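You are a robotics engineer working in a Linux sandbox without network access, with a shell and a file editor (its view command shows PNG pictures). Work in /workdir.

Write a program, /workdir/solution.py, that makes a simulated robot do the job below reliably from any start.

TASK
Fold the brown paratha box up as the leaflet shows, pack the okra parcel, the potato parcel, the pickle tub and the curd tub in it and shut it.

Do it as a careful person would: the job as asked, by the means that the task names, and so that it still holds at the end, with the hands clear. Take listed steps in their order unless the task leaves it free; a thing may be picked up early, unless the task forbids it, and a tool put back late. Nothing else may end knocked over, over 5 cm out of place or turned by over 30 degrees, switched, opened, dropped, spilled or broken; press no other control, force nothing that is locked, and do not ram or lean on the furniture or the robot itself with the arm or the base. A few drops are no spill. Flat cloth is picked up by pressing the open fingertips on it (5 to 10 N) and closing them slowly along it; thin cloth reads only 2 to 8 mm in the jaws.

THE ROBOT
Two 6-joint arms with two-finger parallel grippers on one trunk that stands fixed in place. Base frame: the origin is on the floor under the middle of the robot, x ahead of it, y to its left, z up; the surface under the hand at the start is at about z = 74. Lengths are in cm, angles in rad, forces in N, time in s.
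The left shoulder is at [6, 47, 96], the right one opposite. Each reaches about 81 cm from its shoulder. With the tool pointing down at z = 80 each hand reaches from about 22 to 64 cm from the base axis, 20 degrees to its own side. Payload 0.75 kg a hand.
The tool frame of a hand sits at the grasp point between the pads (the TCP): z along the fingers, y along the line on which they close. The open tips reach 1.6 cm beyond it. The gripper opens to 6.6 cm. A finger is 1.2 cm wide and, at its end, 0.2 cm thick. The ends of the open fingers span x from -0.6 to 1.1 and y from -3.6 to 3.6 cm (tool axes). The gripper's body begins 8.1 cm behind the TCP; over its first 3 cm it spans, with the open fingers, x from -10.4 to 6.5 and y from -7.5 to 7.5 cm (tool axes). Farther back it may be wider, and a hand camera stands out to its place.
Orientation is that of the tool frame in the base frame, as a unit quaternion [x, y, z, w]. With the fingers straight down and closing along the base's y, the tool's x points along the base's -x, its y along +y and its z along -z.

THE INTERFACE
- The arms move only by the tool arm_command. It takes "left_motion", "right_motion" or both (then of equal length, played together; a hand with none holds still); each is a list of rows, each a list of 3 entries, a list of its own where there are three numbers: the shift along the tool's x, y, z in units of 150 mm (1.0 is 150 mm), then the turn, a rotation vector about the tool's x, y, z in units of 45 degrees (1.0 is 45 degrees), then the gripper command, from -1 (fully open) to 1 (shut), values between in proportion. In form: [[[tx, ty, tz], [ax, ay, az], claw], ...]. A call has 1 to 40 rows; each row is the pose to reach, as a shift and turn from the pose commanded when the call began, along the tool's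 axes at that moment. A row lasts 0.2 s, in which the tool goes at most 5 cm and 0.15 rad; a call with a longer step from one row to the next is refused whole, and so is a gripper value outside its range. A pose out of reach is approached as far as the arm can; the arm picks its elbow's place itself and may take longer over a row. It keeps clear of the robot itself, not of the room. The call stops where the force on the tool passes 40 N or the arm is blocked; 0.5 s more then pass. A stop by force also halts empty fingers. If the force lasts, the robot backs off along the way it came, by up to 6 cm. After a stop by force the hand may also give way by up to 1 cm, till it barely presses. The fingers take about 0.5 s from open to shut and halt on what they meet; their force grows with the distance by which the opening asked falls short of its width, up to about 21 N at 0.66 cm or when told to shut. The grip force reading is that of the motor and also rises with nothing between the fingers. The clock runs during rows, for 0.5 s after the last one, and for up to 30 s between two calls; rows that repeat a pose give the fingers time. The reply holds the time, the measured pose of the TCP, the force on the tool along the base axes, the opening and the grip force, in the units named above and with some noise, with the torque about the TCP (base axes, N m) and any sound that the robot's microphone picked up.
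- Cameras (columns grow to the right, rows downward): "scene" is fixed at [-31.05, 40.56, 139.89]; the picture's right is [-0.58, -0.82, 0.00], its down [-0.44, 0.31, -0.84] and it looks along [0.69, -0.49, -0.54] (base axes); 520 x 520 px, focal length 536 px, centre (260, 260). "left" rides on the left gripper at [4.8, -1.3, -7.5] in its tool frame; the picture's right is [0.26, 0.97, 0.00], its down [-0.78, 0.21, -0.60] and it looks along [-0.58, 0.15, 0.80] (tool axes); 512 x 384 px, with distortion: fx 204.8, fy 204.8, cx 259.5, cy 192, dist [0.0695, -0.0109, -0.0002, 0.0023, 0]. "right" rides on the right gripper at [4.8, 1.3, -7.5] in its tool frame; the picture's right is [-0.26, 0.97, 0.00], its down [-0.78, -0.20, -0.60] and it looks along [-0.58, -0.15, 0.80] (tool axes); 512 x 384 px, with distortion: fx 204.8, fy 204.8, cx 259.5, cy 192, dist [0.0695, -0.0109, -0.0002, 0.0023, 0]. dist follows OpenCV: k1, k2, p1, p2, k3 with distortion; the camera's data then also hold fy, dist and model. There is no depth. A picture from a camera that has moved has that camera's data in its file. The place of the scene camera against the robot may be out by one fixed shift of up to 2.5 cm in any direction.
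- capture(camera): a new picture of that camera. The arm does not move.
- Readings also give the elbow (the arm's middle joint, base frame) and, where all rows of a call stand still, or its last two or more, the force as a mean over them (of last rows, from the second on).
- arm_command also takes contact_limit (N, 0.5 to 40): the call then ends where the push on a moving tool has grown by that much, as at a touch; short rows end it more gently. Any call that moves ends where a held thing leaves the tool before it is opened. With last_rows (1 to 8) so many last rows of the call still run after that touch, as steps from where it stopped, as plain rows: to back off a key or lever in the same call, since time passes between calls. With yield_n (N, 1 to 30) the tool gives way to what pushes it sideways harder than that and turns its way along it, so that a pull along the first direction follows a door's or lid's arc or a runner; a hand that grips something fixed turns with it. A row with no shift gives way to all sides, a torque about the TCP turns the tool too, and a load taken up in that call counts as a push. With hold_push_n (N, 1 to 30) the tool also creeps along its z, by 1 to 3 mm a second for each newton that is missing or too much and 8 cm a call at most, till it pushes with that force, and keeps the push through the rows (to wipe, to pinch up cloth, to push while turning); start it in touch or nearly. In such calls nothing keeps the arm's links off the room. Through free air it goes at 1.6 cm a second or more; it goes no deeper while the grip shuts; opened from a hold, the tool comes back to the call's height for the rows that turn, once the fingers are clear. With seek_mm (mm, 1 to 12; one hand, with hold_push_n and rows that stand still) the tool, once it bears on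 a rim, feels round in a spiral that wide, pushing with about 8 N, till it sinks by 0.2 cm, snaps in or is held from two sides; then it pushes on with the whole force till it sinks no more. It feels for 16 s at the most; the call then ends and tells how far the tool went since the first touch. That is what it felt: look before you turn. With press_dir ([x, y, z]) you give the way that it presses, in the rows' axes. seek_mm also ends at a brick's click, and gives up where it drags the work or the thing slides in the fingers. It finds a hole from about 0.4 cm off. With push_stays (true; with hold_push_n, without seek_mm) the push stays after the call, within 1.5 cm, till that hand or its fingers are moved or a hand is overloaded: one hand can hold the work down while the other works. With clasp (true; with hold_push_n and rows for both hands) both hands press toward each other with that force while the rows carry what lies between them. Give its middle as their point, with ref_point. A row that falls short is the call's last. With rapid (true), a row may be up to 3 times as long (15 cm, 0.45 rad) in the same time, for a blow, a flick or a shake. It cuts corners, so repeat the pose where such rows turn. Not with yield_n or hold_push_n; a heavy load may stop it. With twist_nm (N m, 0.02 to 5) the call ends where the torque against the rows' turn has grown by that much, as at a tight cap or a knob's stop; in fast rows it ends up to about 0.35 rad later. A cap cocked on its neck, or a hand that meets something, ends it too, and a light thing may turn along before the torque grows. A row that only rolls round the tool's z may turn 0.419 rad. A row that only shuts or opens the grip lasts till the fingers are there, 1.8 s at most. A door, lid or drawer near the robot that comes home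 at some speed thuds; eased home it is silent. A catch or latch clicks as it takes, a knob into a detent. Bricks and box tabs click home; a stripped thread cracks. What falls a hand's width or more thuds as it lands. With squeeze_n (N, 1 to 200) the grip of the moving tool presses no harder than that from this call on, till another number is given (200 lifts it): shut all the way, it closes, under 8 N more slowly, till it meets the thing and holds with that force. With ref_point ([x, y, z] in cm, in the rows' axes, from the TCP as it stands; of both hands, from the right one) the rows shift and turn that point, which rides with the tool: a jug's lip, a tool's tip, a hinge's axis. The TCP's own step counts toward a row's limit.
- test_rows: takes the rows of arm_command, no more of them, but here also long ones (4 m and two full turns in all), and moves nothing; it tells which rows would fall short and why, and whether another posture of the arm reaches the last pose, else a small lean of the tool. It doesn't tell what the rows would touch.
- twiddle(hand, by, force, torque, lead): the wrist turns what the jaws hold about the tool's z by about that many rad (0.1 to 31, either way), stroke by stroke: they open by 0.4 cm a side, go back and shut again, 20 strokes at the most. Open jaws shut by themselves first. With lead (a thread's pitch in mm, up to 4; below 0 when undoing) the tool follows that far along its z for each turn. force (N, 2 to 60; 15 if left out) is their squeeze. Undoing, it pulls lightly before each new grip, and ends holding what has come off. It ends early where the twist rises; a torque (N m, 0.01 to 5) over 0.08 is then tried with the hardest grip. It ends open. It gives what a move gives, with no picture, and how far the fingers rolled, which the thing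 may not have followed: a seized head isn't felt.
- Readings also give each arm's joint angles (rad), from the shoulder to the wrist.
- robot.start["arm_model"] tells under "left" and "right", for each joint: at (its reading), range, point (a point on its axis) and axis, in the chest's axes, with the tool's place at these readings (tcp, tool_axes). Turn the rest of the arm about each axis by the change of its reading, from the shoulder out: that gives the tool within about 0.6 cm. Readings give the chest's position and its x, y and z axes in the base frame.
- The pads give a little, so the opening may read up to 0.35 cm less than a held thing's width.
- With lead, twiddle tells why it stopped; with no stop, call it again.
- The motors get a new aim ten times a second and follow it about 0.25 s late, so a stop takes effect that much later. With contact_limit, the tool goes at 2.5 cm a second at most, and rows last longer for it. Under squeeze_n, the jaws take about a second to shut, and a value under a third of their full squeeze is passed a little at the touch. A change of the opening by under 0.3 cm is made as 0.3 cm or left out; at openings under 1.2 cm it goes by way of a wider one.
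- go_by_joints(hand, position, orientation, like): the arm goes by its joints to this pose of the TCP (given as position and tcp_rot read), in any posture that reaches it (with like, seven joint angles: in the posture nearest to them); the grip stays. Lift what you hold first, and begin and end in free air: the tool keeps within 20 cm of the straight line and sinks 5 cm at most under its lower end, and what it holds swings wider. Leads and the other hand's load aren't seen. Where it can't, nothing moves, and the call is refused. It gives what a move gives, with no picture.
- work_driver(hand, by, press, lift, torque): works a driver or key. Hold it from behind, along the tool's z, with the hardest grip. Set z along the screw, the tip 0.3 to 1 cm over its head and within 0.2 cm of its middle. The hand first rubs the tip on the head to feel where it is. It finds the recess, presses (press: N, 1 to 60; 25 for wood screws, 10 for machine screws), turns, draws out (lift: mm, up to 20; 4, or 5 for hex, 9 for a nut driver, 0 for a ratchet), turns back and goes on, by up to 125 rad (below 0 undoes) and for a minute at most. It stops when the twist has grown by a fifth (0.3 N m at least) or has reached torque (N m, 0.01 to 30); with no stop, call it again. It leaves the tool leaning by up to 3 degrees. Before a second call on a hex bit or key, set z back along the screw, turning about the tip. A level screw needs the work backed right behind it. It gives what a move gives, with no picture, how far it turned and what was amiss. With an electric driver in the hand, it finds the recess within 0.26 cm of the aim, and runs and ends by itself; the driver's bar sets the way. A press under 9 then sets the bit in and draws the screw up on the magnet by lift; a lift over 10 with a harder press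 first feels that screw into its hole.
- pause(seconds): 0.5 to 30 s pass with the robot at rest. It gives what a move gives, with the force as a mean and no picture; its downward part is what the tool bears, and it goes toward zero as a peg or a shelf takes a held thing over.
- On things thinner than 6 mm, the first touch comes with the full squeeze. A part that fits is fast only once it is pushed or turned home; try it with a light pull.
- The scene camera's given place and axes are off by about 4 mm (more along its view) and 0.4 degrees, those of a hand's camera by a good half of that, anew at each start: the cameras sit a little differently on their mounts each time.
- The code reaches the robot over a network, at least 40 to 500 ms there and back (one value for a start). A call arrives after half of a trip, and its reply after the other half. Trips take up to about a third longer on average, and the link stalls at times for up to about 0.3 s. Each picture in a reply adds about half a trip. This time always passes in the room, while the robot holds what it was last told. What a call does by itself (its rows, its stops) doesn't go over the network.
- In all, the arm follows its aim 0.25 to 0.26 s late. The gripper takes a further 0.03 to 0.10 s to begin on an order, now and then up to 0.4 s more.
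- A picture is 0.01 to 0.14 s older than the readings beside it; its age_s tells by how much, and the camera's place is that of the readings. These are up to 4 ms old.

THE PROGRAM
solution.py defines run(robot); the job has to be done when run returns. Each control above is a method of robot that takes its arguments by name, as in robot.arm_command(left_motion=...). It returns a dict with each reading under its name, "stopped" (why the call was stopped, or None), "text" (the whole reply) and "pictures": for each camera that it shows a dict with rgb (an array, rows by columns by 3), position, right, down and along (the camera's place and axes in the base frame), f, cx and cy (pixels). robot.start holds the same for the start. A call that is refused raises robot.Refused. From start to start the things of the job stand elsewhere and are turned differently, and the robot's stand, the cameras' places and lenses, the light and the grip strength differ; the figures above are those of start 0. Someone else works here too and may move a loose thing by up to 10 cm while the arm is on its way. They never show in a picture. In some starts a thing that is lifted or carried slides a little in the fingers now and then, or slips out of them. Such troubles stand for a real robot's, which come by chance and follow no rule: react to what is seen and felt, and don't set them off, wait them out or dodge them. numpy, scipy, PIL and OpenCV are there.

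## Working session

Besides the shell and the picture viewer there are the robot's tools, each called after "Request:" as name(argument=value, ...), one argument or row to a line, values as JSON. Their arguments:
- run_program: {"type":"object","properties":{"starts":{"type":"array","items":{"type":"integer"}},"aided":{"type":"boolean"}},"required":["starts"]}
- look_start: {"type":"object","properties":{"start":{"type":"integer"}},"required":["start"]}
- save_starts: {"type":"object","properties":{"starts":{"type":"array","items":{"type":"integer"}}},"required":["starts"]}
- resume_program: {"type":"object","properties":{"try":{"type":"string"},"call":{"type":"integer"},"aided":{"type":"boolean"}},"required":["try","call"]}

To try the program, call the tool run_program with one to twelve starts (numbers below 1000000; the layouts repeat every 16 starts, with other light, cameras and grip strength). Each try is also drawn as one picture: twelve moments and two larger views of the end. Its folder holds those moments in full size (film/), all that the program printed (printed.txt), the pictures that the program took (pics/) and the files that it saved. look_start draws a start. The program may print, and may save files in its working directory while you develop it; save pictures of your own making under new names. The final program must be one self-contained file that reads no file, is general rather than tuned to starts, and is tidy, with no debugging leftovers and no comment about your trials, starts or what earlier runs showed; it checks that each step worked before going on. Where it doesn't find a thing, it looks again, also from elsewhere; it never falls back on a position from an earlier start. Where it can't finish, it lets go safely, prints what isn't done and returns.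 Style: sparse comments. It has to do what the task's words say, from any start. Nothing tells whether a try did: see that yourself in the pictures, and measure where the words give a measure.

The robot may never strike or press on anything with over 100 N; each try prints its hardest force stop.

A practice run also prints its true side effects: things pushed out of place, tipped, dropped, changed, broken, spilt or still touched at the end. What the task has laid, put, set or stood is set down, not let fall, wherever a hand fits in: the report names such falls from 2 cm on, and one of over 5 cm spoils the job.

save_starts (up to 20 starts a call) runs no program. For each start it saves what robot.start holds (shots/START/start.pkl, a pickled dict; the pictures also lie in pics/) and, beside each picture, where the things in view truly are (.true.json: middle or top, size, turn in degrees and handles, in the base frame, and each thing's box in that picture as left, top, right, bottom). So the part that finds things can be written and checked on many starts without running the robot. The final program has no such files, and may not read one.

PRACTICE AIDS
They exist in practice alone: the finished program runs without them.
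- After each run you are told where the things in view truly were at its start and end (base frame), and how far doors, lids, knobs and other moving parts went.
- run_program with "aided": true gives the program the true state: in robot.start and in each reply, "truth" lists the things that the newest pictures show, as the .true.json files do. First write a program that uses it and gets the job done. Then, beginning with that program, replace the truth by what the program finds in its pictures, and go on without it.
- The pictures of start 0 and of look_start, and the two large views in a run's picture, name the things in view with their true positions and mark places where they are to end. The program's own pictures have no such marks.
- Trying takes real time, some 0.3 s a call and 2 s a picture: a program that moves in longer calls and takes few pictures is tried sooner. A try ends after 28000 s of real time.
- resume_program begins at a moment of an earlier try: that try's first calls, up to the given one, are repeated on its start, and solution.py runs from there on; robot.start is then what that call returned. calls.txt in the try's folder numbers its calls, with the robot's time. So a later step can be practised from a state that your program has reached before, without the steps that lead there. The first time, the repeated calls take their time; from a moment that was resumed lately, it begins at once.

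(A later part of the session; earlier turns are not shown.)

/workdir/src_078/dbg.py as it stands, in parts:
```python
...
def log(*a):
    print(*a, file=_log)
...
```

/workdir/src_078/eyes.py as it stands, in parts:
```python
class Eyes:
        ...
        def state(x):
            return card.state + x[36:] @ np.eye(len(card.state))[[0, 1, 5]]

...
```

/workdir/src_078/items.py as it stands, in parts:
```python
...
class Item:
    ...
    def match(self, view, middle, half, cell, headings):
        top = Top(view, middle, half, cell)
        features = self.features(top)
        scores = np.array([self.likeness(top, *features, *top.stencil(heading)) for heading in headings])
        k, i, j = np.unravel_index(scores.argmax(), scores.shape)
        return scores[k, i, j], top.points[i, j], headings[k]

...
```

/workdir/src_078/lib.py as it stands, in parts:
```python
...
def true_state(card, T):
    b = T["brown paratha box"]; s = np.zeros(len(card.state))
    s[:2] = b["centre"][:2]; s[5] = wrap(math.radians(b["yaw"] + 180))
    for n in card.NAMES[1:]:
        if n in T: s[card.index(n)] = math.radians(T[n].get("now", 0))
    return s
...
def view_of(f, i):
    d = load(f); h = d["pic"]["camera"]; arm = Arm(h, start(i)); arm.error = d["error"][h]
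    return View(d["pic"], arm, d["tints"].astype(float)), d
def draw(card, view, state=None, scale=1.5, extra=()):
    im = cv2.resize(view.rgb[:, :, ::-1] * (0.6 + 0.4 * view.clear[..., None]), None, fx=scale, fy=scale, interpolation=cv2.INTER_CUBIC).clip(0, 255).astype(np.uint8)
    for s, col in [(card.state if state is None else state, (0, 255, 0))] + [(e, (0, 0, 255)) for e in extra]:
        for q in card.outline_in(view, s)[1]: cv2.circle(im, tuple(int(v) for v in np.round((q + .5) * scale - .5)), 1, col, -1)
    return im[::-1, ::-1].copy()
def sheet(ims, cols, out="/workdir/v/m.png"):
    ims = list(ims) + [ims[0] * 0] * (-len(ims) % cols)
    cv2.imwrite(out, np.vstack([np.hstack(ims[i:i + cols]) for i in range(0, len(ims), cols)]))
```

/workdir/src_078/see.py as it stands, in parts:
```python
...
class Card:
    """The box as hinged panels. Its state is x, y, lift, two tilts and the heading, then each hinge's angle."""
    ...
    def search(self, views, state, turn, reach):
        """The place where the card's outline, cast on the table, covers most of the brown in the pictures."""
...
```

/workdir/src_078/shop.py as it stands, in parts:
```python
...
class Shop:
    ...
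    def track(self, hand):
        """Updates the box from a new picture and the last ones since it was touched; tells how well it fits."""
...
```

```bash
cd /workdir/src; cat kin.py; cat room.py
```

```text
import collections
import copy
import itertools
import math
import re

import cv2
import numpy as np
from scipy.ndimage import distance_transform_edt, map_coordinates, maximum_filter
from scipy.optimize import least_squares
from scipy.spatial.transform import Rotation

cv2.setNumThreads(1)

HANDS = ("left", "right")
UP = np.array([0.0, 0.0, 1.0])
TABLE = 74.0
TRUNK = 17.4
FULL_GAP = 6.6


def partner(hand):
    return HANDS[hand == "left"]


def vec(*v):
    return np.array(v, float)


def unit(v):
    v = np.asarray(v, float)
    return v / np.linalg.norm(v)


def rot(v):
    return cv2.Rodrigues(np.asarray(v, float).reshape(3, 1))[0]


def rotvec(R):
    return Rotation.from_matrix(R).as_rotvec()


def rot_about(k, a):
    i, j = (k + 1) % 3, (k + 2) % 3
    R, c, s = np.zeros(np.shape(a) + (3, 3)), np.cos(a), np.sin(a)
    R[..., i, i], R[..., j, j], R[..., j, i], R[..., i, j], R[..., k, k] = c, c, s, -s, 1
    return R


def rot_y(a):
    return rot_about(1, a)


def rot_z(a):
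    return rot_about(2, a)


def polar(degrees):
    return vec(math.cos(math.radians(degrees)), math.sin(math.radians(degrees)))


def wrap(a):
    return (a + math.pi) % (2 * math.pi) - math.pi


def axes(z, y):
    """Tool orientation with the fingers along z, closing as nearly as possible along y."""
    z = unit(z)
    y = unit(np.asarray(y, float) - z * np.dot(y, z))
    return np.column_stack([np.cross(y, z), y, z])


DOWN = axes(-UP, (0, 1, 0))


class Arm:
    """Kinematics of one arm; `error` holds joint offsets, base turn and shift, camera turn and shift."""

    USED = [0, 1, 3, 4, 5, 6]
    STIFFNESS = np.array([7000.0, 24000.0, 20000.0, 12000.0, 16000.0, 3000.0])
    BULK = np.array([(-8.4, 0, -11.5), (3.35, 0, -8.7), (0, 0, -16.1)]
                    + [(x, sign * y, z) for x, y, z in ((0.25, 4.5, -6.2), (0, 4.8, -9.4), (0.2, 1.4, -0.4)) for sign in (1, -1)])

    def __init__(self, hand, start):
        model = start["arm_model"][hand]
        points = np.array(model["point"])
        self.sign = -1.0 if hand == "left" else 1.0
        self.shoulder = points[1] + np.round(start["chest position"], 1)
        self.upper = np.linalg.norm(points[3] - points[1])
        self.fore = np.linalg.norm(points[5] - points[3])
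        self.hand = np.linalg.norm(np.array(model["tcp"]) - points[5])
        elbow = points[3] - points[1]
        heading = self.sign * model["at"][0]
        reach = elbow[0] * math.cos(heading) + elbow[1] * math.sin(heading)
        self.crank = math.atan2(reach, elbow[2]) - model["at"][1]
        self.range = np.array(model["range"])[self.USED]
        self.error = np.zeros(18)

    def forward(self, q):
        q = np.moveaxis(q, -1, 0)
        turn = rot_z(self.sign * q[0])
        elbow = self.shoulder + (turn @ rot_y(q[1] + self.crank))[..., 2] * self.upper
        fore = turn @ rot_y(q[1] + q[2])
        R = fore @ rot_z(self.sign * q[3]) @ rot_y(q[4]) @ rot_z(self.sign * q[5])
        return elbow + fore[..., 2] * self.fore + R[..., 2] * self.hand, R

    def inverse(self, p, R, near=None):
        """Joint angles with the elbow up, and the reach that is left over."""
        d = p - R[..., 2] * self.hand - self.shoulder
        heading, slope = np.arctan2(d[..., 1], d[..., 0]), np.arctan2(np.hypot(d[..., 0], d[..., 1]), d[..., 2])
        spare = self.upper + self.fore - np.linalg.norm(d, axis=-1)
        far = self.upper + self.fore - np.maximum(spare, 0.15)
        inner = [np.arccos(np.clip((a * a + far * far - b * b) / (2 * a * far), -1, 1))
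                 for a, b in ((self.upper, self.fore), (self.fore, self.upper))]
        lift, fore = slope - inner[0] - self.crank, slope + inner[1]
        W = (rot_z(heading) @ rot_y(fore)).swapaxes(-1, -2) @ R
        roll, spin = np.arctan2(W[..., 1, 2], W[..., 0, 2]), np.arctan2(W[..., 2, 1], -W[..., 2, 0])
        bend = np.arccos(np.clip(W[..., 2, 2], -1, 1))
        q = np.stack([self.sign * heading, lift, fore - lift, self.sign * roll, bend, self.sign * spin], -1)
        if near is not None:
            flipped = np.r_[q[:3], q[3] + math.pi, -bend, q[5] + math.pi]
            q = min((near + wrap(o - near) for o in (q, flipped)), key=lambda o: np.abs(o - near).sum())
        return q, spare

    def give(self, q, force, at):
        """How far the soft joints must be driven past q to push with this force at a point of the tool."""
        p, R = self.forward(q)
        moved = [self.forward(q + d) for d in 1e-5 * np.eye(6)]
        return np.array([force @ (p1 - p + (R1 - R) @ at) for p1, R1 in moved]) / 1e-5 / self.STIFFNESS

    def droop(self, q):
        """How far the joints must be driven past q to bear the weight of the arm, and to overcome their friction."""
        fore = rot_y(q[1] + q[2])
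        hand = fore @ rot_z(self.sign * q[3]) @ rot_y(q[4]) * self.hand
        out = vec(self.upper * math.sin(q[1] + self.crank), self.fore * fore[0, 2], hand[0, 2])
        weight = vec(0, -out @ (0.24, 0.5, 0.15), -out @ (0, 0.18, 0.15), 0, 0.27 * hand[2, 0], 0)
        return weight / 1e3, vec(3.2, max(0.72 * abs(weight[1]) - 1.8, 5), 6.2, 2.8, 2.8, 2.3) / 1e3

    def true_pose(self, q, error=None):
        e = self.error if error is None else error
        p, R = self.forward(q + e[:6])
        base = rot(e[6:9])
        return self.shoulder + base @ (p - self.shoulder) + e[9:12], base @ R

    def joints_for(self, p, R, near=None):
        e = self.error
        base = rot(e[6:9])
        q, spare = self.inverse(self.shoulder + (p - e[9:12] - self.shoulder) @ base, base.T @ R,
                                None if near is None else near + e[:6])
        return q - e[:6], spare

    def off_trunk(self, p, R):
        """How far a pose, as the robot reads it, is from where the robot begins to shy away from its own trunk."""
        return p[..., 0] + (R[..., 0, :] @ self.BULK.T).min(-1) - TRUNK - 3.65

    def slack(self, p, R, pressing=False):
        """By about how many cm a pose is clear of the limits of the arm; takes arrays of poses too."""
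        q, spare = self.joints_for(p, R)
        low, high = self.range[:, 0], self.range[:, 1] - (0, 0.025 * pressing, 0, 0, 0, 0)
        limits = 14 * np.minimum(q - low, high - q).min(-1) - 0.2
        wrist = 12 * np.minimum(q[..., 4] - 0.3, 2.0 - np.abs(q[..., 3]))
        return np.minimum.reduce([spare - 0.3, limits, wrist, self.off_trunk(*self.forward(q))])

    def corrected(self, q, p, R, error=None):
        """The true place of a frame on the gripper that reads as (p, R) at joint angles q."""
        p0, R0 = self.forward(q)
        p1, R1 = self.true_pose(q, error)
        return p1 + R1 @ R0.T @ (p - p0), R1 @ R0.T @ R

    def camera(self, q, p, R, error=None):
        e = self.error if error is None else error
        p, R = self.corrected(q, p, R, e)
        return p + R @ e[15:18], R @ rot(e[12:15])


class Room:
    """A map of the table: its near edge, and how far each place is from what stands on it."""

    CELLS = np.mgrid[0:101, -100:61, TABLE:TABLE + 1].transpose(1, 2, 3, 0)[:, :, 0]
    HAND = np.array([(x, y, z) for x, y in ((-10.4, 0), (6.5, 0), (2.5, 7.5), (2.5, -7.5), (-2.5, 7.5), (-2.5, -7.5)) for z in (-8.1, -12)]
                    + [(0.4, 3.5, 1.6), (0.4, -3.5, 1.6), (0.4, 5, -3), (0.4, -5, -3)])

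    def __init__(self, views, card):
        seen, bare, brown = (sum(view.sample(getattr(view, kind), view.project(self.CELLS)) > 0.5 for view in views)
                             for kind in ("clear", "bare", "evidence"))
        table = bare > 0.3 * seen
        under = card.hidden((self.CELLS - UP).reshape(-1, 3), card.at(0, 0, 1e4), card.state).reshape(seen.shape)
        free = table | ((cv2.dilate(np.uint8(under), np.ones((5, 5))) > 0) & (bare + brown > 0.5 * seen))
        self.edge = np.median(cv2.medianBlur(np.uint8(free), 3)[:, 30:130].argmax(0))
        free[:int(self.edge) + 3] = True
        free = cv2.morphologyEx(cv2.medianBlur(np.uint8(free), 3), cv2.MORPH_CLOSE, np.ones((3, 3)))
        free = cv2.morphologyEx(free, cv2.MORPH_OPEN, np.ones((5, 5))) > 0
        self.distance = np.where(free, distance_transform_edt(free) - 0.5, 0.5 - distance_transform_edt(~free))

    def clearance(self, points):
        """Takes things to rise from their outline no more steeply than the leaflet's stand."""
        level = map_coordinates(self.distance, [points[..., 0], points[..., 1] + 100], order=1, mode="nearest")
        return (level + 0.73 * (points[..., 2] - TABLE)).min(-1)

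    def hand_slack(self, arm, p, R):
        points = p[..., None, :] + self.HAND @ R.swapaxes(-1, -2)
        backed = np.where(points[..., 2] < TABLE + 0.6, points[..., 0] - self.edge - 1, np.inf).min(-1)
        inboard = 77 - np.abs(p[..., 1] - arm.hand * R[..., 1, 2])
        return np.minimum.reduce([arm.slack(p, R, True), self.clearance(points) - 0.5, backed, inboard])

    def box_slack(self, points):
        off_trunk = np.where(points[..., 2] > TABLE + 0.7, points[..., 0] - TRUNK - 1.2, np.inf).min(-1)
        return np.minimum.reduce([self.clearance(points) - 0.5, off_trunk, points[..., 0].mean(-1) - self.edge - 3.5])
```

```bash
cd /workdir/src; cat > /tmp/a.py <<'EOF'
from lib import *
v,d=view_of("/workdir/runs/078_start55/p0422.pkl",55)
c=Card(); c.state=d["state"].copy(); c.locked=d["locked"]
ts=true_state(c,d["truth"])
print(d["unsure"], (c.state-ts)[:6], np.degrees(c.state[6:]).round(), np.degrees(ts[6:]).round())
im=draw(c,v,scale=1.6)
ev=cv2.resize(((v.evidence+1)*127).astype(np.uint8),None,fx=1.6,fy=1.6)[::-1,::-1]
sheet([im,np.dstack([ev]*3)],2)
print(c.track([v],d["unsure"]), (c.state-ts)[:6])
EOF
PYTHONPATH=. python3 /tmp/a.py
```

```text
Traceback (most recent call last):
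  File "/tmp/a.py", line 1, in <module>
    from lib import *
  File "/workdir/src/lib.py", line 5, in <module>
    if os.path.exists(f"{D}/{_f}"): exec(compile(open(f"{D}/{_f}").read(), _f, "exec"))
                                    ~~~~^^^^^^^^^^^^^^^^^^^^^^^^^^^^^^^^^^^^^^^^^^^^^^^
  File "kin.py", line 7, in <module>
    import cv2
ModuleNotFoundError: No module named 'cv2'
```

View /workdir/v/m.png

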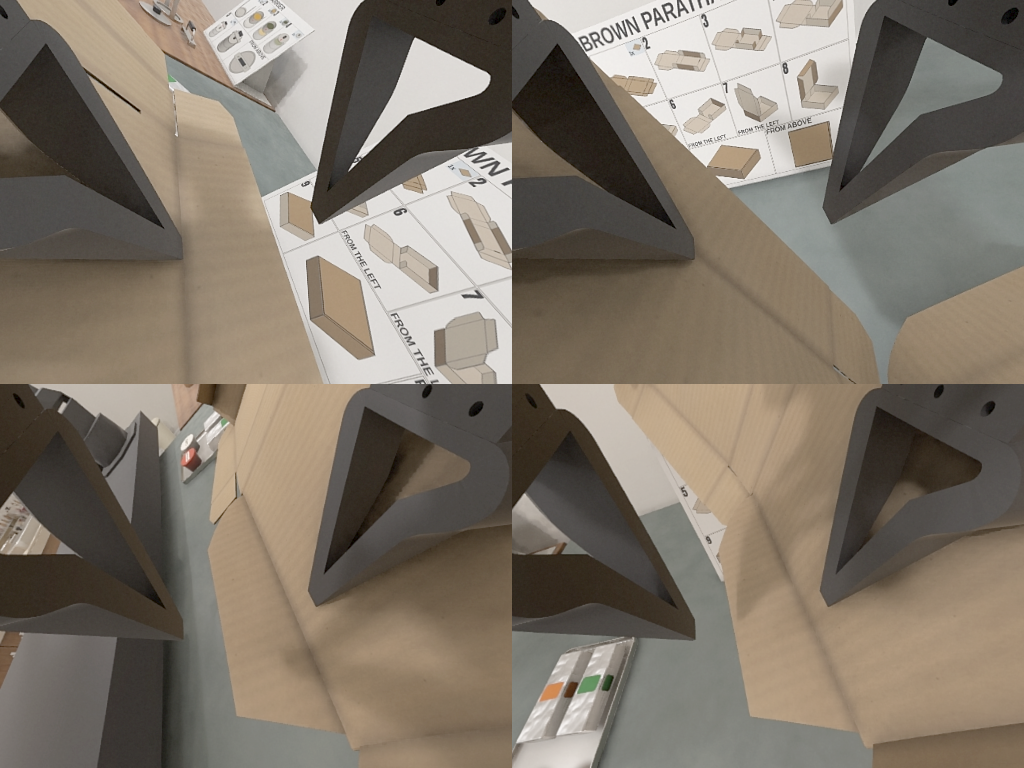

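```bash
cd /workdir/src; PYTHONPATH=.:$PYTHONPATH python3 /tmp/a.py
```

```text
{'left side': (62, 100), 'front wall': (15, 65), 'right side': (62, 100)} [-0.08 -0.14  0.    0.    0.   -0.01] [25.  1. 89.  0. -0. -0. 88. 70. 71. -0. 74. 70. 65.  0.] [17.  2. 84.  0. -0.  0. 87. 74. 68.  0. 77. 71. 64.  0.]
0.41785714285714287 [-3.9  -0.02  0.    0.    0.   -0.47]
```

View /workdir/v/m.png

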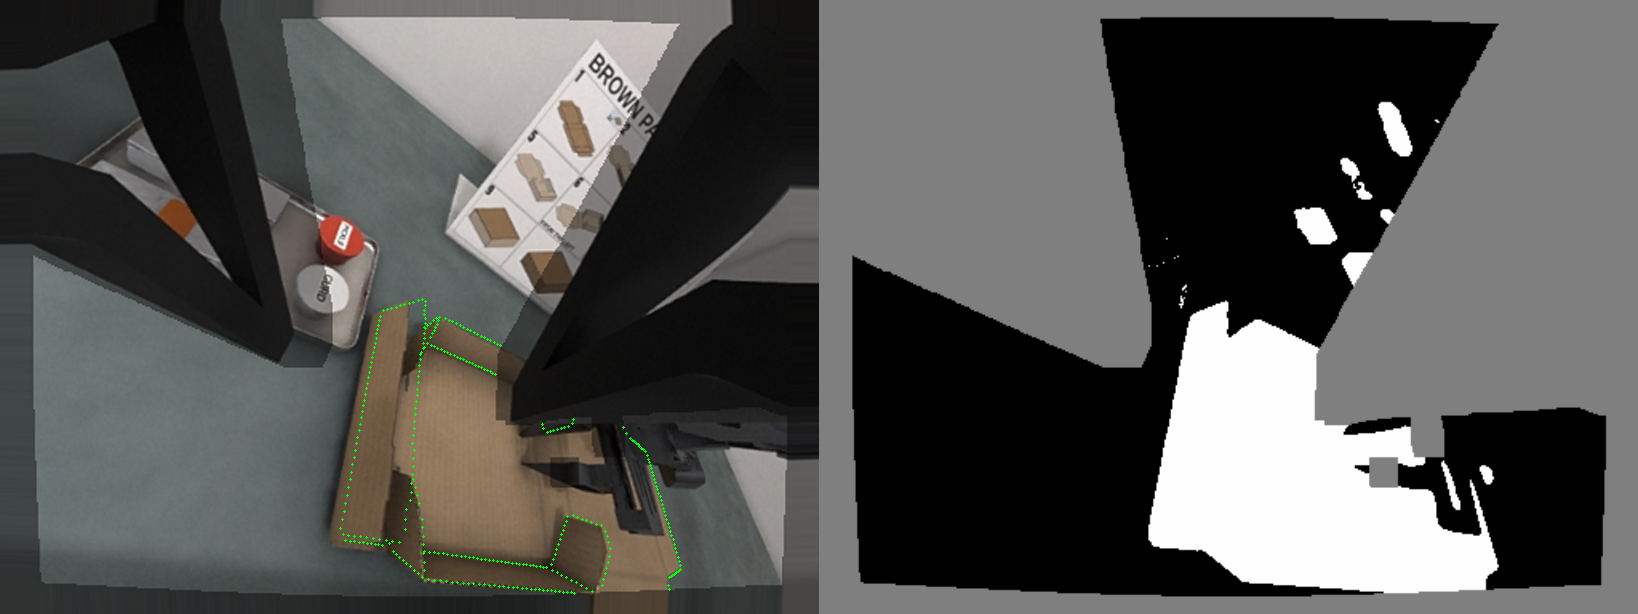

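```bash
cd /workdir/src; ./lg.py 78 55 447 590 fw,iw,wt,ls,rs,lfe,rfe | cut -c1-135 | awk 'NR<16 || /BALK|PLAN|SEE|click|STOP/ || NR%6==0' | head -60; cat eyes.py
```

```text
447 l9 -5.1,22.9,20.9 e-0.3,0.1,-0.1 F-5,2,-0 g6.61/0  | 35.2,-17.4 -13 fw=17 iw=84 lfe=74 ls=87 rs=77
SEE 448 l1 share 0.92 [ 34.9 -17.28] -13 err [-0.3 0.12] -0.0 fw=17/17 ls=88/87 rs=77/77
449 l4 -1.4,17.7,9.7 e-0.1,0.1,0.1 F1,-1,1 g6.61/0  | 35.2,-17.4 -13 fw=17 iw=84 lfe=74 ls=87 rfe=71 rs=77 wt=2
450 l4 -1.2,13.7,4.3 e0.1,0.1,0.5 F-5,6,7 g6.58/0  | 35.2,-17.4 -13 fw=17 iw=84 lfe=74 ls=87 rfe=71 rs=77 wt=2 MOVED potato parcel [41.
451 l1 -1.1,13.5,4.3 e0.2,-0.2,0.5 F-5,6,12 g6.54/0  | 35.2,-17.4 -13 fw=17 iw=84 lfe=74 ls=87 rfe=71 rs=77 wt=2
452 l1 -1.1,13.4,4.3 e0.2,-0.3,0.5 F-2,2,12 g6.51/0  | 35.2,-17.4 -13 fw=17 iw=84 lfe=74 ls=87 rfe=71 rs=77 wt=2
453 l1 -1.1,13.4,4.3 e0.2,-0.2,0.4 F1,-1,14 g6.44/0  | 35.2,-17.4 -13 fw=17 iw=84 lfe=74 ls=87 rfe=71 rs=77 wt=2
454 l1 -1.2,13.4,4.2 e0.1,-0.2,0.4 F-0,-1,14 g6.4/0  | 35.2,-17.4 -13 fw=17 iw=84 lfe=74 ls=87 rfe=71 rs=77 wt=2
455 l6 -1.6,13.1,4.2 e-0.3,0.6,-1.0 F-2,3,-0 g6.61/0  | 35.2,-17.4 -13 fw=19 iw=84 lfe=75 ls=87 rfe=71 rs=77 wt=2
456 l7 -1.6,11.5,5.6 e-0.2,0.8,-1.4 F-3,4,0 g6.61/0  | 35.2,-17.4 -13 fw=42 iw=84 lfe=78 ls=82 rfe=73 rs=76 wt=2
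457 l5 -1.4,10.1,6.5 e-0.1,0.9,-1.8 F4,-2,-2 g6.61/0  | 35.2,-17.4 -13 fw=63 iw=84 lfe=83 ls=80 rfe=81 rs=76 wt=2
458 l2 -1.4,9.8,6.7 e-0.1,1.0,-2.0 F4,-2,-4 g6.61/0  | 35.2,-17.4 -13 fw=70 iw=84 lfe=85 ls=80 rfe=84 rs=76 wt=2
459 l1 -1.5,9.5,7.0 e-0.1,1.0,-2.1 F4,-1,-4 g6.61/0  | 35.2,-17.4 -13 fw=76 iw=82 lfe=87 ls=80 rfe=86 rs=76 wt=2
460 l1 -1.5,9.4,7.1 e-0.1,1.1,-2.3 F0,1,-4 g6.61/0  | 35.2,-17.4 -13 fw=77 iw=82 lfe=87 ls=80 rfe=86 rs=77 wt=2
461 l1 -1.4,9.2,7.3 e-0.1,1.1,-2.4 F-0,2,-5 g6.61/0  | 35.2,-17.4 -13 fw=81 iw=81 lfe=88 ls=80 rfe=90 rs=77 wt=1
464 l1 -1.7,9.3,6.6 e-0.3,1.0,-2.4 F-5,6,1 g4.48/0  | 35.2,-17.4 -13 fw=84 iw=85 lfe=88 ls=81 rfe=88 rs=81 wt=1
470 l3 -1.9,9.0,4.0 e-0.5,0.7,-2.1 F-5,5,2 g3.57/1  | 35.2,-17.3 -13 fw=90 iw=126 lfe=90 ls=86 rfe=90 rs=86 wt=5
472 l3 -2.0,9.2,3.4 e-0.6,0.5,-1.9 F1,-0,2 g1.85/0 STOP3:held | 35.2,-17.3 -13 fw=90 iw=127 lfe=90 ls=88 rfe=90 rs=88 wt=32
474 l3 -2.2,9.4,4.2 e-0.5,0.3,-1.1 F-2,1,0 g1.01/5 STOP3:held | 35.4,-17.4 -14 1 fw=90 iw=128 lfe=90 ls=88 rfe=90 rs=88 wt=43
476 l1 -2.3,9.6,4.2 e-0.3,0.4,-1.1 F2,-4,-2 g0.53/33 STOP1:held | 35.7,-17.3 -14 fw=90 iw=126 lfe=90 ls=88 rfe=90 rs=88 wt=53
482 r1 6.6,8.7,7.9 e0.1,-0.1,0.0 F-4,-6,8 g0.0/25  | 36.2,-17.5 -13 1 fw=90 iw=125 lfe=90 ls=88 rfe=90 rs=88 wt=55
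488 r2 6.4,8.7,6.8 e-0.3,0.2,-0.0 F3,4,0 g0.0/0 STOP2:force | 36.2,-17.3 -12 fw=90 iw=122 lfe=90 ls=88 rfe=90 rs=88 wt=58
491 r2 6.7,8.6,6.7 e-0.1,0.0,-0.2 F6,4,3 g0.0/0 STOP2:force | 36.1,-17.3 -12 fw=90 iw=114 lfe=90 ls=88 rfe=90 rs=88 wt=66
492 r3 6.7,8.6,6.6 e-0.1,0.0,-0.2 F4,5,4 g0.0/0 STOP3:force | 36.1,-17.3 -12 fw=90 iw=111 lfe=90 ls=89 rfe=90 rs=89 wt=69
493 r3 6.7,8.6,6.6 e-0.1,0.0,-0.2 F5,4,3 g0.0/0 STOP3:force | 36.1,-17.3 -12 fw=90 iw=110 lfe=90 ls=89 rfe=90 rs=89 wt=70
494 r2 6.9,8.8,11.3 e0.2,0.3,0.9 F5,6,-1 g0.0/0  | 36.1,-17.3 -12 fw=90 iw=113 lfe=90 ls=89 rfe=90 rs=89 wt=67
500 r2 6.7,8.0,6.6 e-0.1,-0.0,-0.2 F6,7,18 g0.0/0  | 36.1,-17.3 -12 fw=90 iw=115 lfe=90 ls=89 rfe=90 rs=89 wt=65
506 r2 6.6,8.0,6.5 e-0.1,-0.1,-0.3 F7,7,18 g0.0/0  | 36.1,-17.3 -12 fw=90 iw=117 lfe=90 ls=89 rfe=90 rs=89 wt=63
512 r1 7.2,9.6,11.0 e0.5,0.5,3.2 F-8,-9,0 g0.0/0  | 36.1,-17.3 -12 fw=90 iw=120 lfe=90 ls=89 rfe=90 rs=89 wt=60
518 r2 6.7,9.2,7.0 e-0.1,0.1,0.1 F-6,-7,-0 g0.0/0  | 36.1,-17.3 -12 fw=90 iw=120 lfe=90 ls=89 rfe=90 rs=89 wt=59
524 l3 -2.6,9.4,1.7 e-0.6,-0.0,-1.0 F-1,-0,0 g6.51/0  | 36.1,-17.2 -12 fw=87 iw=97 lfe=89 ls=89 rfe=89 rs=89 wt=41
SEE 530 r1 share 0.98 [ 35.96 -16.97] -13 err [-0.04 -0.27] -1.0 fw=48/52 wt=28/34 iw=87/80 ls=89/89 lfe=71/87 rs=90/89 rfe=71/87
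SEE 532 r2 share 0.98 [ 35.99 -16.99] -13 err [-0.01 -0.29] -1.0 fw=48/52 wt=28/34 iw=87/80 ls=90/89 lfe=71/87 rs=87/89 rfe=71/87
PLAN 532 roll the front wall over and latch it here (-15, 12) slack -1.1 room 5.0 -> [ 33. -18.5 8.02] (0, 0, 1)
SEE 534 r3 share 0.94 [ 36.07 -17.07] -13 err [ 0.07 -0.37] -0.7 wt=28/34 iw=88/80 lfe=71/87 rfe=71/87
537 r3 9.5,-0.1,3.0 e-0.1,-0.1,-0.0 F-3,-3,2 g0.07/33  | 36.2,-16.7 -13 fw=51 iw=80 lfe=88 ls=90 rfe=87 rs=89 wt=34
SEE 542 r1 share 0.98 [ 33.12 -18.23] 7 err [-0.08 -0.13] -0.3 wt=28/34 iw=88/80 ls=92/90 lfe=71/88 rfe=71/87
543 r5 1.3,-7.8,2.6 e-0.1,0.1,0.1 F2,-0,1 g2.97/0  | 33.2,-18.1 7 fw=51 iw=80 lfe=88 ls=90 rfe=87 rs=89
SEE 547 l1 share 0.90 [ 32.81 -18.14] 7 err [-0.39 -0.04] -0.1 fw=50/51 wt=28/34 iw=87/80 ls=91/90 lfe=72/88 rs=90/89 rfe=71/87
549 l4 -1.8,11.9,6.2 e-0.0,0.1,-0.0 F-2,4,2 g6.51/0  | 33.2,-18.1 7 fw=51 iw=80 lfe=88 ls=90 rfe=87 rs=89 wt=34
555 l1 -1.5,9.4,8.0 e0.2,0.3,-0.2 F-0,6,3 g6.54/1  | 33.2,-18.1 7 fw=84 iw=79 lfe=89 ls=90 rfe=89 rs=88 wt=34
561 l1 -1.7,9.3,5.6 e0.1,0.5,-0.8 F-0,8,2 g4.51/1  | 33.2,-18.1 7 fw=83 iw=79 lfe=89 ls=90 rfe=89 rs=88 wt=34
567 l3 -1.6,9.4,2.7 e0.2,0.5,-0.6 F-1,11,2 g1.71/1  | 33.2,-18.1 7 fw=90 iw=117 lfe=90 ls=90 rfe=90 rs=88 wt=48
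568 l3 -1.8,9.7,2.5 e-0.0,0.4,-0.6 F-0,2,1 g0.91/2 STOP3:held | 33.2,-18.1 7 fw=90 iw=124 lfe=90 ls=90 rfe=90 rs=88 wt=52
573 r8 7.3,9.1,8.2 e-0.1,-0.0,0.3 F-8,-5,1 g0.0/25  | 33.2,-18.4 7 fw=90 iw=124 lfe=90 ls=90 rfe=90 rs=88 wt=56
579 r2 7.8,9.2,6.9 e-0.1,-0.0,0.1 F4,2,16 g0.0/25  | 32.7,-18.6 7 6 fw=90 iw=123 lfe=90 ls=90 rfe=90 rs=88 wt=56
581 r2 7.6,9.2,6.5 e-0.4,-0.1,-0.3 F-2,-2,29 g0.0/25 heard: click, click  | 32.5,-18.5 6 3 fw=90 iw=92 lfe=90 ls=90 rfe=90 rs=89 wt=88
585 l16 3.1,56.5,28.2 e-0.1,0.1,0.2 F3,-2,1 g6.51/0  | 32.7,-18.4 6 fw=90 iw=92 lfe=90 ls=90 rfe=90 rs=89 wt=87
SEE 589 r1 share 0.98 [ 32.59 -18.55] 6 err [-0.11 -0.15] -0.3 fw=90/90 ls=90/90 rs=90/89
BALK 589 [' f(self, *a, **k); return old(self, *a, **k)', ' ~^^^^^^^^^^^^^^^', ' File "solution.py", line 2216, in _', ' if shop.rig.re
PLAN 589 fold the lid flap here (0, 0) slack 2.0 room 3.5
590 r16 0.1,-35.6,15.5 e0.0,0.0,-0.0 F5,-2,-1 g6.47/0  | 32.7,-18.4 6 ls=90


class Eyes:
    """Keeps track of the box with the hand cameras, and learns from the flat blank where the hands truly are."""

    SPREAD = np.repeat([0.08, 0.08, 0.01, 0.7, 0.005, 0.3], 3)

    def __init__(self, rig):
        self.rig, self.card = rig, Card()
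        self.tints = {hand: np.zeros((100, 100)) for hand in HANDS}

    def view(self, hand):
        return View(self.rig.look(hand), self.rig.arms[hand], self.tints[hand])

    @staticmethod
    def facing(p, target, roll):
        """The orientation at p that has the target in the clear part of the picture."""
        return axes(target - p, rot_z(math.radians(roll))[:, 1]) @ rot_y(0.2)

    def find_blank(self):
        views = [self.view(hand) for hand in HANDS[::-1]]
        self.card.state[:2] = 38, -20
        self.card.state = self.card.search(views, self.card.state, 70, 35)

    def stations(self, hand, count, variant):
        """Poses from which to look at the blank, as unlike each other as may be, in a short tour."""
        rig, target = self.rig, self.card.at(0, -4 if hand == "right" else 6)
        options = []
        for x, y, z, roll in itertools.product((27, 34, 41), range(-21, 43, 7), (91, 101), range(-90, 91, 45)):
            p = vec(x, target[1] + y, z)
            R = self.facing(p, target, roll)
            q = rig.arms[hand].joints_for(p, R)[0]
            if rig.arms[hand].slack(p, R) > 0.5 and abs(q[3]) < 1.4 and R[2, 2] < -0.62:
                options.append((p, R, q * (2, 2, 2, 1, 1, 0.6)))
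        if len(options) < count:
            raise Trouble("the %s hand cannot get a good look at the blank" % hand)
        joints = np.array([q for _, _, q in options])
        chosen = [np.linalg.norm(joints - joints.mean(0), axis=1).argsort()[4 * variant]]
        while len(chosen) < count:
            chosen.append(np.linalg.norm(joints[:, None] - joints[chosen], axis=2).min(1).argmax())
        tour = [chosen.pop(0)]
        while chosen:
            tour.append(chosen.pop(np.linalg.norm(joints[chosen] - joints[tour[-1]], axis=1).argmin()))
        return [options[k][:2] for k in tour]

    def sighting(self, view):
        """The blank's edge points in a picture whose camera may be off by some degrees."""
        card = self.card
        spread = np.r_[3, 3, 2, 0.1, 0.1, 0.1, np.zeros(len(card.hinges))]
        fits = [card.refine([view], state, spread, (24, 18, 12, 8, 5, 3, 2, 2))
                for state in (card.state, card.search([view], card.state, 30, 13))]
        state, points, share = max(fits, key=lambda fit: card.score(view, fit[0]))
        return (view, *points) if share > 0.7 and len(points[0]) > 80 else None

    def adjust(self, sightings):
        """Fits the arms' errors and the blank's place to the sightings; tells if they agree."""
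        card, arms = self.card, list(self.rig.arms.values())
        spread = np.r_[self.SPREAD, self.SPREAD, 20, 20, 1]

        def state(x):
            return card.state + x[36:] @ np.eye(len(card.state))[[0, 1, 5]]

        def misfit(x):
            points, parts = card.placed(card.edge_panel, card.edge, state(x)), [x / spread]
            for view, which, goal, normals in sightings:
                view.place(x[:36].reshape(2, 18)[arms.index(view.arm)])
                parts.append(((view.project(points[which]) - goal) * normals).sum(1) * 10 / math.sqrt(len(which)))
            return parts

        fit = least_squares(lambda x: np.concatenate(misfit(x)), np.r_[arms[0].error, arms[1].error, 0, 0, 0],
                            x_scale=np.minimum(spread, 1), max_nfev=15, ftol=1e-4)
        self.misfits = [np.linalg.norm(part) for part in misfit(fit.x)]
        agree = self.misfits[0] < 7.5 and max(self.misfits) < 12
        if agree:
            arms[0].error, arms[1].error, card.state = fit.x[:18], fit.x[18:36], state(fit.x)
        return agree

    def calibrate(self):
        """Has each hand look at the blank from all round; begins anew if the blank was moved meanwhile."""
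        rig = self.rig
        for attempt in range(3):
            for arm in rig.arms.values():
                arm.error = np.zeros(18)
            self.find_blank()
            sightings, views = [], []
            for hand in HANDS[::-1]:
                rig.park(partner(hand))
                seen = 0
                for p, R in self.stations(hand, 9, attempt):
                    rig.fly(hand, p, R)
                    views.append(self.view(hand))
                    sighting = self.sighting(views[-1])
                    views[-1].slim()
                    if sighting and self.adjust(sightings + [sighting]):
                        sightings.append(sighting)
                        seen += 1
                if seen < 7:
                    break
            else:
                for view in views:
                    view.place()
                return views
        raise Trouble("the hand cameras did not see the blank well enough")
```

```bash
cd /workdir/src; grep -E "^(450|451|455) " ../runs/078_start55/log.txt | cut -c1-400; cat > /tmp/a.py <<'EOF'
from lib import *
ims=[]
for n in (441,448):
    v,d=view_of("/workdir/runs/078_start55/p%04d.pkl"%n,55)
    c=Card(); c.state=d["state"].copy(); c.locked=d["locked"]
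    ims.append(draw(c,v,scale=1.5))
for k,t in d["truth"].items():
    if "now" not in t: print(k,{a:b for a,b in t.items() if a not in("name","box","call")})
sheet(ims,2)
EOF
PYTHONPATH=.:$PYTHONPATH python3 /tmp/a.py | cut -c1-260; grep -c MOVED ../runs/078_start*/log.txt; for f in ../runs/078_start*/log.txt; do echo $f $(awk '/^CK 9/{exit} /MOVED/{print $1}' $f | tr '\n' ' '); done
```

```text
450 t869.3 l 4 at [37.08 -3.78 78.35] err [0.13 0.04 0.49] [-0.1 -0.1  0.1] F [-3.5  6.6  7. ] gap 6.58 0.0 | [35.2, -17.4, 74.1] -13  fw=17 iw=84 lbe=65 lfe=74 ls=87 rbe=64 rfe=71 rs=77 wt=2 MOVED potato parcel [41.8, 15.0, 75.6] y-179 t0 MOVED pickle tub [48.9, 2.8, 75.8] y-180 t0 MOVED curd tub [41.7, 2.7, 75.8] y-180 t0
451 t870.5 l 1 at [37.12 -4.03 78.33] err [ 0.18 -0.21  0.47] [-0.7  0.1  0.4] F [-3.2  6.4 12.2] gap 6.54 0.1 | [35.2, -17.4, 74.1] -13  fw=17 iw=84 lbe=65 lfe=74 ls=87 rbe=64 rfe=71 rs=77 wt=2
455 t876.0 l 6 at [36.55 -4.31 78.19] err [-0.14  0.64 -0.98] [ 1.4  0.5 -0.1] F [-1.4  3.  -0.5] gap 6.61 0.0 | [35.2, -17.4, 74.1] -13  fw=19 iw=84 lbe=65 lfe=75 ls=87 rbe=64 rfe=71 rs=77 wt=2
brown paratha box {'centre': [35.2, -17.4, 74.1], 'size': [19.2, 19.9, 0.2], 'yaw': 167.0, 'tilt': 0, 'foot_top_z': [74.0, 74.2]}
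okra parcel {'centre': [48.6, 15.3, 75.6], 'size': [4.4, 12.5, 2.4], 'yaw': 179.0, 'tilt': 0, 'foot_top_z': [74.4, 76.8]}
inside {'top': [35.2, -17.5, 74.2], 'size': [16.6, 16.6], 'yaw': 167.0}
potato parcel {'centre': [41.9, 15.3, 75.6], 'size': [4.4, 12.5, 2.4], 'yaw': -179.0, 'tilt': 0, 'foot_top_z': [74.4, 76.8]}
pickle tub {'centre': [48.8, 3.0, 75.8], 'size': [5.0, 5.0, 2.8], 'yaw': 180.0, 'tilt': 0, 'foot_top_z': [74.4, 77.2]}
curd tub {'centre': [41.6, 3.0, 75.8], 'size': [5.0, 5.0, 2.8], 'yaw': 180.0, 'tilt': 0, 'foot_top_z': [74.4, 77.2]}
order tray {'centre': [45.2, 10.5, 74.6], 'size': [15.0, 25.0, 1.3], 'yaw': 180.0, 'tilt': 0, 'foot_top_z': [74.0, 75.3]}
okra tiffin tier {'centre': [42.3, 62.5, 76.4], 'size': [9.2, 9.2, 4.8], 'yaw': -90.0, 'tilt': 0, 'foot_top_z': [74.0, 78.8]}
leaflet {'centre': [69.9, -34.3, 87.3], 'size': [42.0, 19.3, 26.5], 'yaw': -98.0, 'tilt': 0, 'foot_top_z': [74.0, 100.5]}
../runs/078_start48/log.txt:54
../runs/078_start50/log.txt:40
../runs/078_start51/log.txt:44
../runs/078_start52/log.txt:56
../runs/078_start53/log.txt:62
../runs/078_start55/log.txt:44
../runs/078_start56/log.txt:91
../runs/078_start57/log.txt:49
../runs/078_start58/log.txt:75
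../runs/078_start60/log.txt:48
../runs/078_start62/log.txt:53
../runs/078_start63/log.txt:53
../runs/078_start48/log.txt
../runs/078_start50/log.txt 345 347 348 359 387
../runs/078_start51/log.txt 420 421 434 448 472
../runs/078_start52/log.txt
../runs/078_start53/log.txt
../runs/078_start55/log.txt 450 480
../runs/078_start56/log.txt 47 74 259
../runs/078_start57/log.txt 232
../runs/078_start58/log.txt
../runs/078_start60/log.txt
../runs/078_start62/log.txt
../runs/078_start63/log.txt
```

View /workdir/v/m.png

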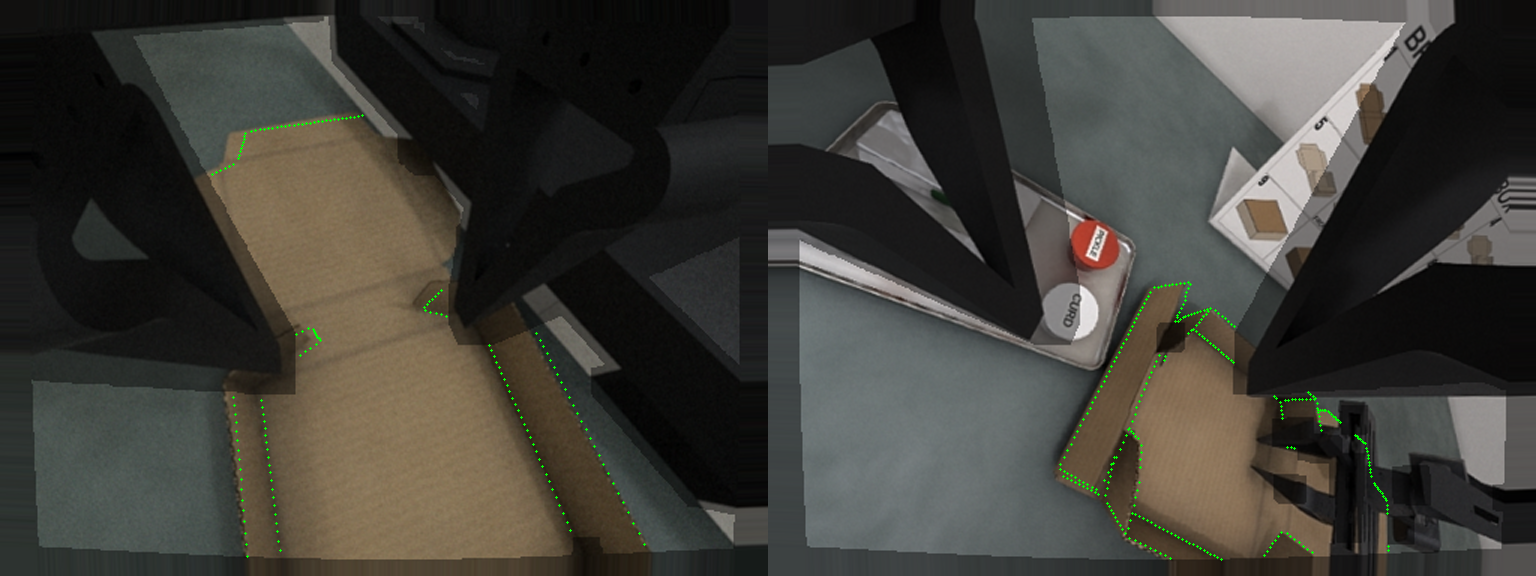

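```bash
cd /workdir/src; for s in 50 51 56 57; do echo == $s; awk '/^CK 9/{exit} /MOVED|^PLAN/{print}' ../runs/078_start$s/log.txt | grep -B1 MOVED | sed -e 's/  */ /g' -e 's/ err .* F / F /' -e 's/ [a-z]*=[0-9-]*//g' | cut -c1-230; done
```

```text
== 50
PLAN 339 roll the front wall over and latch it here (-25, 12) slack -2.5 room 6.9 -> [ 32. -20. 0.] (0, 0, 1)
345 t695.8 r 12 at [ 41.79 -19.89 77.12] F [-2.9 -5.1 2.3] gap 0.08 31.1 | [31.8, -20.5, 74.1] 2 MOVED okra parcel [44.1, 1.7, 75.6] y98 t0 MOVED potato parcel [43.0, 8.4, 75.6] y100 t0 MOVED pickle tub [32.0, -0.5, 75.8] y99 t0 M
347 t698.0 r 1 at [ 41.53 -19.46 77.12] F [-2.2 -3.1 2.4] gap 0.08 31.0 | [31.5, -20.0, 74.1] 1 MOVED pickle tub [31.9, -0.2, 75.8] y98 t0 MOVED curd tub [30.9, 6.9, 75.8] y98 t0
348 t699.7 r 3 at [ 41.4 -19.14 77.12] F [-1.6 -0.6 1.7] gap 4.92 0.1 | [31.5, -19.9, 74.1] 1 MOVED potato parcel [43.1, 8.6, 75.6] y99 t0
359 t723.0 l 4 at [29.88 -6.09 78.4 ] F [-1.9 5.4 7.1] gap 6.56 0.0 | [31.5, -19.9, 74.1] 1 MOVED pickle tub [32.7, 0.2, 75.8] y94 t0
387 t765.1 r 8 at [ 39.55 -10.43 81.85] F [-5.2 -4.1 1.5] gap 0.0 24.4 | [31.6, -19.8, 74.1] 2 MOVED order tray [38.8, 4.5, 74.6] y98 t0
== 51
PLAN 414 roll the front wall over and latch it here (-25, 12) slack -14.0 room 5.5 -> [ 34. -21.5 -16.04] (0, 0, 1)
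420 t798.6 r 12 at [ 43.39 -24.23 77.02] F [-5.1 -4.3 1.8] gap 0.1 33.2 | [33.9, -21.7, 74.1] -14 MOVED okra parcel [37.0, 2.3, 75.6] y23 t0 MOVED potato parcel [43.2, 5.0, 75.6] y25 t0 MOVED pickle tub [31.8, 13.4, 75.8] y24 t0 M
421 t799.7 r 1 at [ 43.31 -23.81 77.02] F [-3.5 -4. 2. ] gap 0.1 32.9 | [33.9, -21.3, 74.1] -14 MOVED okra parcel [37.1, 2.7, 75.6] y23 t0 MOVED potato parcel [43.3, 5.5, 75.6] y25 t0 MOVED pickle tub [31.9, 13.9, 75.8] y24 t0 MOV
PLAN 425 roll the front wall over and latch it here (-25, 12) slack -1.6 room 1.5 -> [ 31. -21.5 -4.01] (0, 0, 1)
434 t827.9 r 1 at [ 40.36 -21.67 76.89] F [ 4.7 1.4 -2.4] gap 0.1 32.6 | [30.7, -20.9, 74.1] -3 MOVED okra parcel [37.0, 3.0, 75.6] y23 t0 MOVED potato parcel [43.2, 5.7, 75.6] y24 t0 MOVED curd tub [38.4, 17.0, 75.8] y24 t0
448 t854.8 l 12 at [29.99 -3.23 83.62] F [ 0.2 -1.1 1.7] gap 6.59 0.0 | [30.8, -20.7, 74.1] -3 MOVED pickle tub [31.9, 14.1, 75.8] y24 t0
472 t890.5 r 8 at [ 38.71 -12.59 81.32] F [-4.8 -3.3 1.1] gap 0.0 25.0 | [30.7, -20.6, 74.1] -2 MOVED order tray [38.2, 8.8, 74.6] y24 t0
== 56
PLAN 42 fold the left side here (0, -2) slack 2.0 room -1.9 -> [ 40. -18.5 -15.53] (0, -7, 0)
47 t92.8 r 11 at [ 37.79 -24.48 75.55] F [4.3 5.3 4.8] gap 0.41 0.0 | [41.1, -14.3, 74.1] -14 MOVED okra parcel [56.5, 20.5, 75.7] y143 t0 MOVED potato parcel [51.0, 24.5, 75.7] y145 t0 MOVED pickle tub [49.4, 10.5, 76.0] y144 t0 
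PLAN 70 fold the left side here (0, 2) slack 2.0 room 0.5 -> [ 41. -18.5 -14.44] (0, -7, 0)
74 t132.8 r 11 at [ 38.92 -24.29 75.55] F [1.6 4.7 4.7] gap 0.46 0.2 | [40.9, -15.4, 74.1] -14 MOVED pickle tub [49.2, 10.5, 75.8] y143 t0 MOVED curd tub [43.4, 14.8, 75.8] y143 t0
--
PLAN 247 turn in the right front ear here (0, 1) slack 2.0 room 4.5
259 t422.9 r 17 at [37.55 -7.45 83.32] F [ 0.8 1.4 -2.7] gap 6.1 0.1 | [39.5, -21.1, 74.1] -22 MOVED order tray [50.8, 18.6, 74.6] y143 t0
== 57
PLAN 228 turn in the left front ear here (0, 1) slack 0.1 room 1.6
232 t369.7 r 2 at [ 51.78 -25.5 75.9 ] F [-1.7 -0.8 8.3] gap 6.51 0.1 | [40.4, -31.1, 74.1] -9 MOVED leaflet [65.0, -31.6, 87.3] y-88 t0
```

```bash
cd /workdir/src; cat > /tmp/a.py <<'EOF'
import re,glob,collections
R=collections.defaultdict(list)
for d in sorted(glob.glob("/workdir/runs/078_start*")):
    L=open(d+"/log.txt").read().split("\n")
    for i,l in enumerate(L):
        m=re.match(r"TAKE (\d+) (.*) rest (\d+) inside (\S+) depth (\S+) skew (\S+) pick sq (\S+)",l)
        if m:
            sh="".join(w[0] for w in m[2].split())
            ang=lambda l:float((re.findall(r" %s=(-?\d+)(?: |$)"%sh,l)+["0"])[0])
            nxt=L[i+1]
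            g=re.search(r"gap (\S+) (\S+)",L[i-1]); g2=re.search(r"gap (\S+) (\S+)",nxt)
            st=re.search(r"stopped in row (\d+)",nxt)
            R[sh].append("%s@%s i%s k%s sq%.0f a%.0f>%.0f%s"%(d[-2:],m[1],m[4],m[6],float(m[7]),ang(L[i-1]),ang(nxt),"s"+st[1] if st else ""))
for k,v in R.items():
    bad=[x for x in v if float(re.search(r">(\d+)",x)[1])<40]
    print(k,len(v),len(bad)); print("  BAD",", ".join(bad)); print("  OK"," ".join(x.split()[1]+x.split()[2] for x in v if x not in bad))
EOF
python3 /tmp/a.py
```

```text
ls 17 5
  BAD 48@57 i1.1 k0 sq0 a1>1, 52@55 i1.0 k0 sq0 a0>0, 55@53 i1.2 k0 sq5 a9>1, 60@53 i1.1 k0 sq6 a10>3, 63@57 i1.0 k0 sq7 a9>3
  OK i1.0k0 i0.9k20 i1.2k10 i0.9k10 i0.8k0 i1.3k0 i1.0k0 i1.1k0 i1.1k0 i0.8k10 i1.2k10 i0.8k10
rs 26 18
  BAD 48@143 i0.5 k0 sq8 a8>16s5, 51@162 i0.5 k0 sq9 a8>0, 51@188 i0.6 k10 sq9 a9>18s6, 53@59 i0.5 k0 sq8 a8>0, 55@149 i0.5 k0 sq8 a8>0, 55@163 i0.4 k0 sq8 a8>0, 56@158 i0.7 k0 sq9 a9>0, 56@173 i0.9 k0 sq9 a9>0, 57@117 i0.6 k0 sq8 a8>0, 58@137 i0.8 k0 sq0 a0>0, 58@150 i0.6 k0 sq8 a9>13, 60@126 i0.7 k0 sq0 a0>0, 60@139 i0.7 k0 sq7 a8>0, 60@154 i0.8 k0 sq7 a9>0, 60@168 i0.8 k0 sq6 a8>0, 60@192 i0.7 k10 sq0 a1>1, 62@167 i0.7 k0 sq6 a8>0, 62@184 i0.7 k0 sq7 a9>13
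  OK i0.6k0 i0.6k0 i0.4k0 i0.8k0 i0.8k0 i0.7k10 i0.7k0 i0.8k0
iw 12 8
  BAD 48@310 i0.7 k0 sq8 a4>39, 50@259 i0.6 k0 sq8 a4>36, 51@336 i0.9 k0 sq8 a5>38, 55@319 i0.9 k0 sq7 a4>39, 56@316 i0.8 k0 sq9 a5>39, 58@278 i0.7 k10 sq8 a5>39, 60@364 i0.8 k0 sq7 a4>39, 62@324 i0.7 k10 sq7 a4>39
  OK i1.1k0 i0.9k0 i1.0k0 i0.9k0
llw 13 1
  BAD 52@439 i1.7 k10 sq6 a10>0
  OK i1.6k20 i1.5k20 i1.6k20 i1.8k10 i1.7k10 i1.8k10 i1.5k10 i1.8k20 i1.5k10 i1.4k10 i1.7k10 i1.4k20
lf 14 4
  BAD 48@596 i1.4 k0 sq0 a0>0, 48@610 i1.5 k0 sq6 a10>16, 55@601 i1.6 k0 sq9 a11>7, 63@473 i1.9 k0 sq7 a10>20
  OK i1.8k0 i1.7k0 i1.5k0 i1.5k0 i1.7k0 i1.5k0 i1.4k0 i1.5k0 i1.5k0 i1.7k0
rlw 26 15
  BAD 50@529 i1.3 k0 sq5 a10>0, 50@543 i1.2 k0 sq9 a10>1, 57@533 i1.4 k0 sq5 a10>0, 57@550 i1.4 k0 sq8 a11>12, 58@551 i-0.5 k0 sq0 a0>0, 58@566 i1.4 k0 sq8 a10>0, 58@581 i1.3 k10 sq8 a10>0, 60@622 i1.4 k0 sq7 a10>0, 60@635 i1.5 k0 sq8 a11>0, 60@648 i1.4 k0 sq6 a10>0, 60@661 i1.4 k0 sq8 a10>0, 60@675 i1.3 k-10 sq7 a10>0, 60@699 i1.4 k10 sq7 a11>0, 60@712 i1.5 k0 sq6 a10>0, 60@727 i1.5 k-10 sq6 a11>5
  OK i1.1k0 i1.2k0 i1.1k-10 i1.0k0 i1.1k0 i1.2k10 i1.3k0 i1.3k10 i1.5k0 i0.9k0 i1.5k10
```

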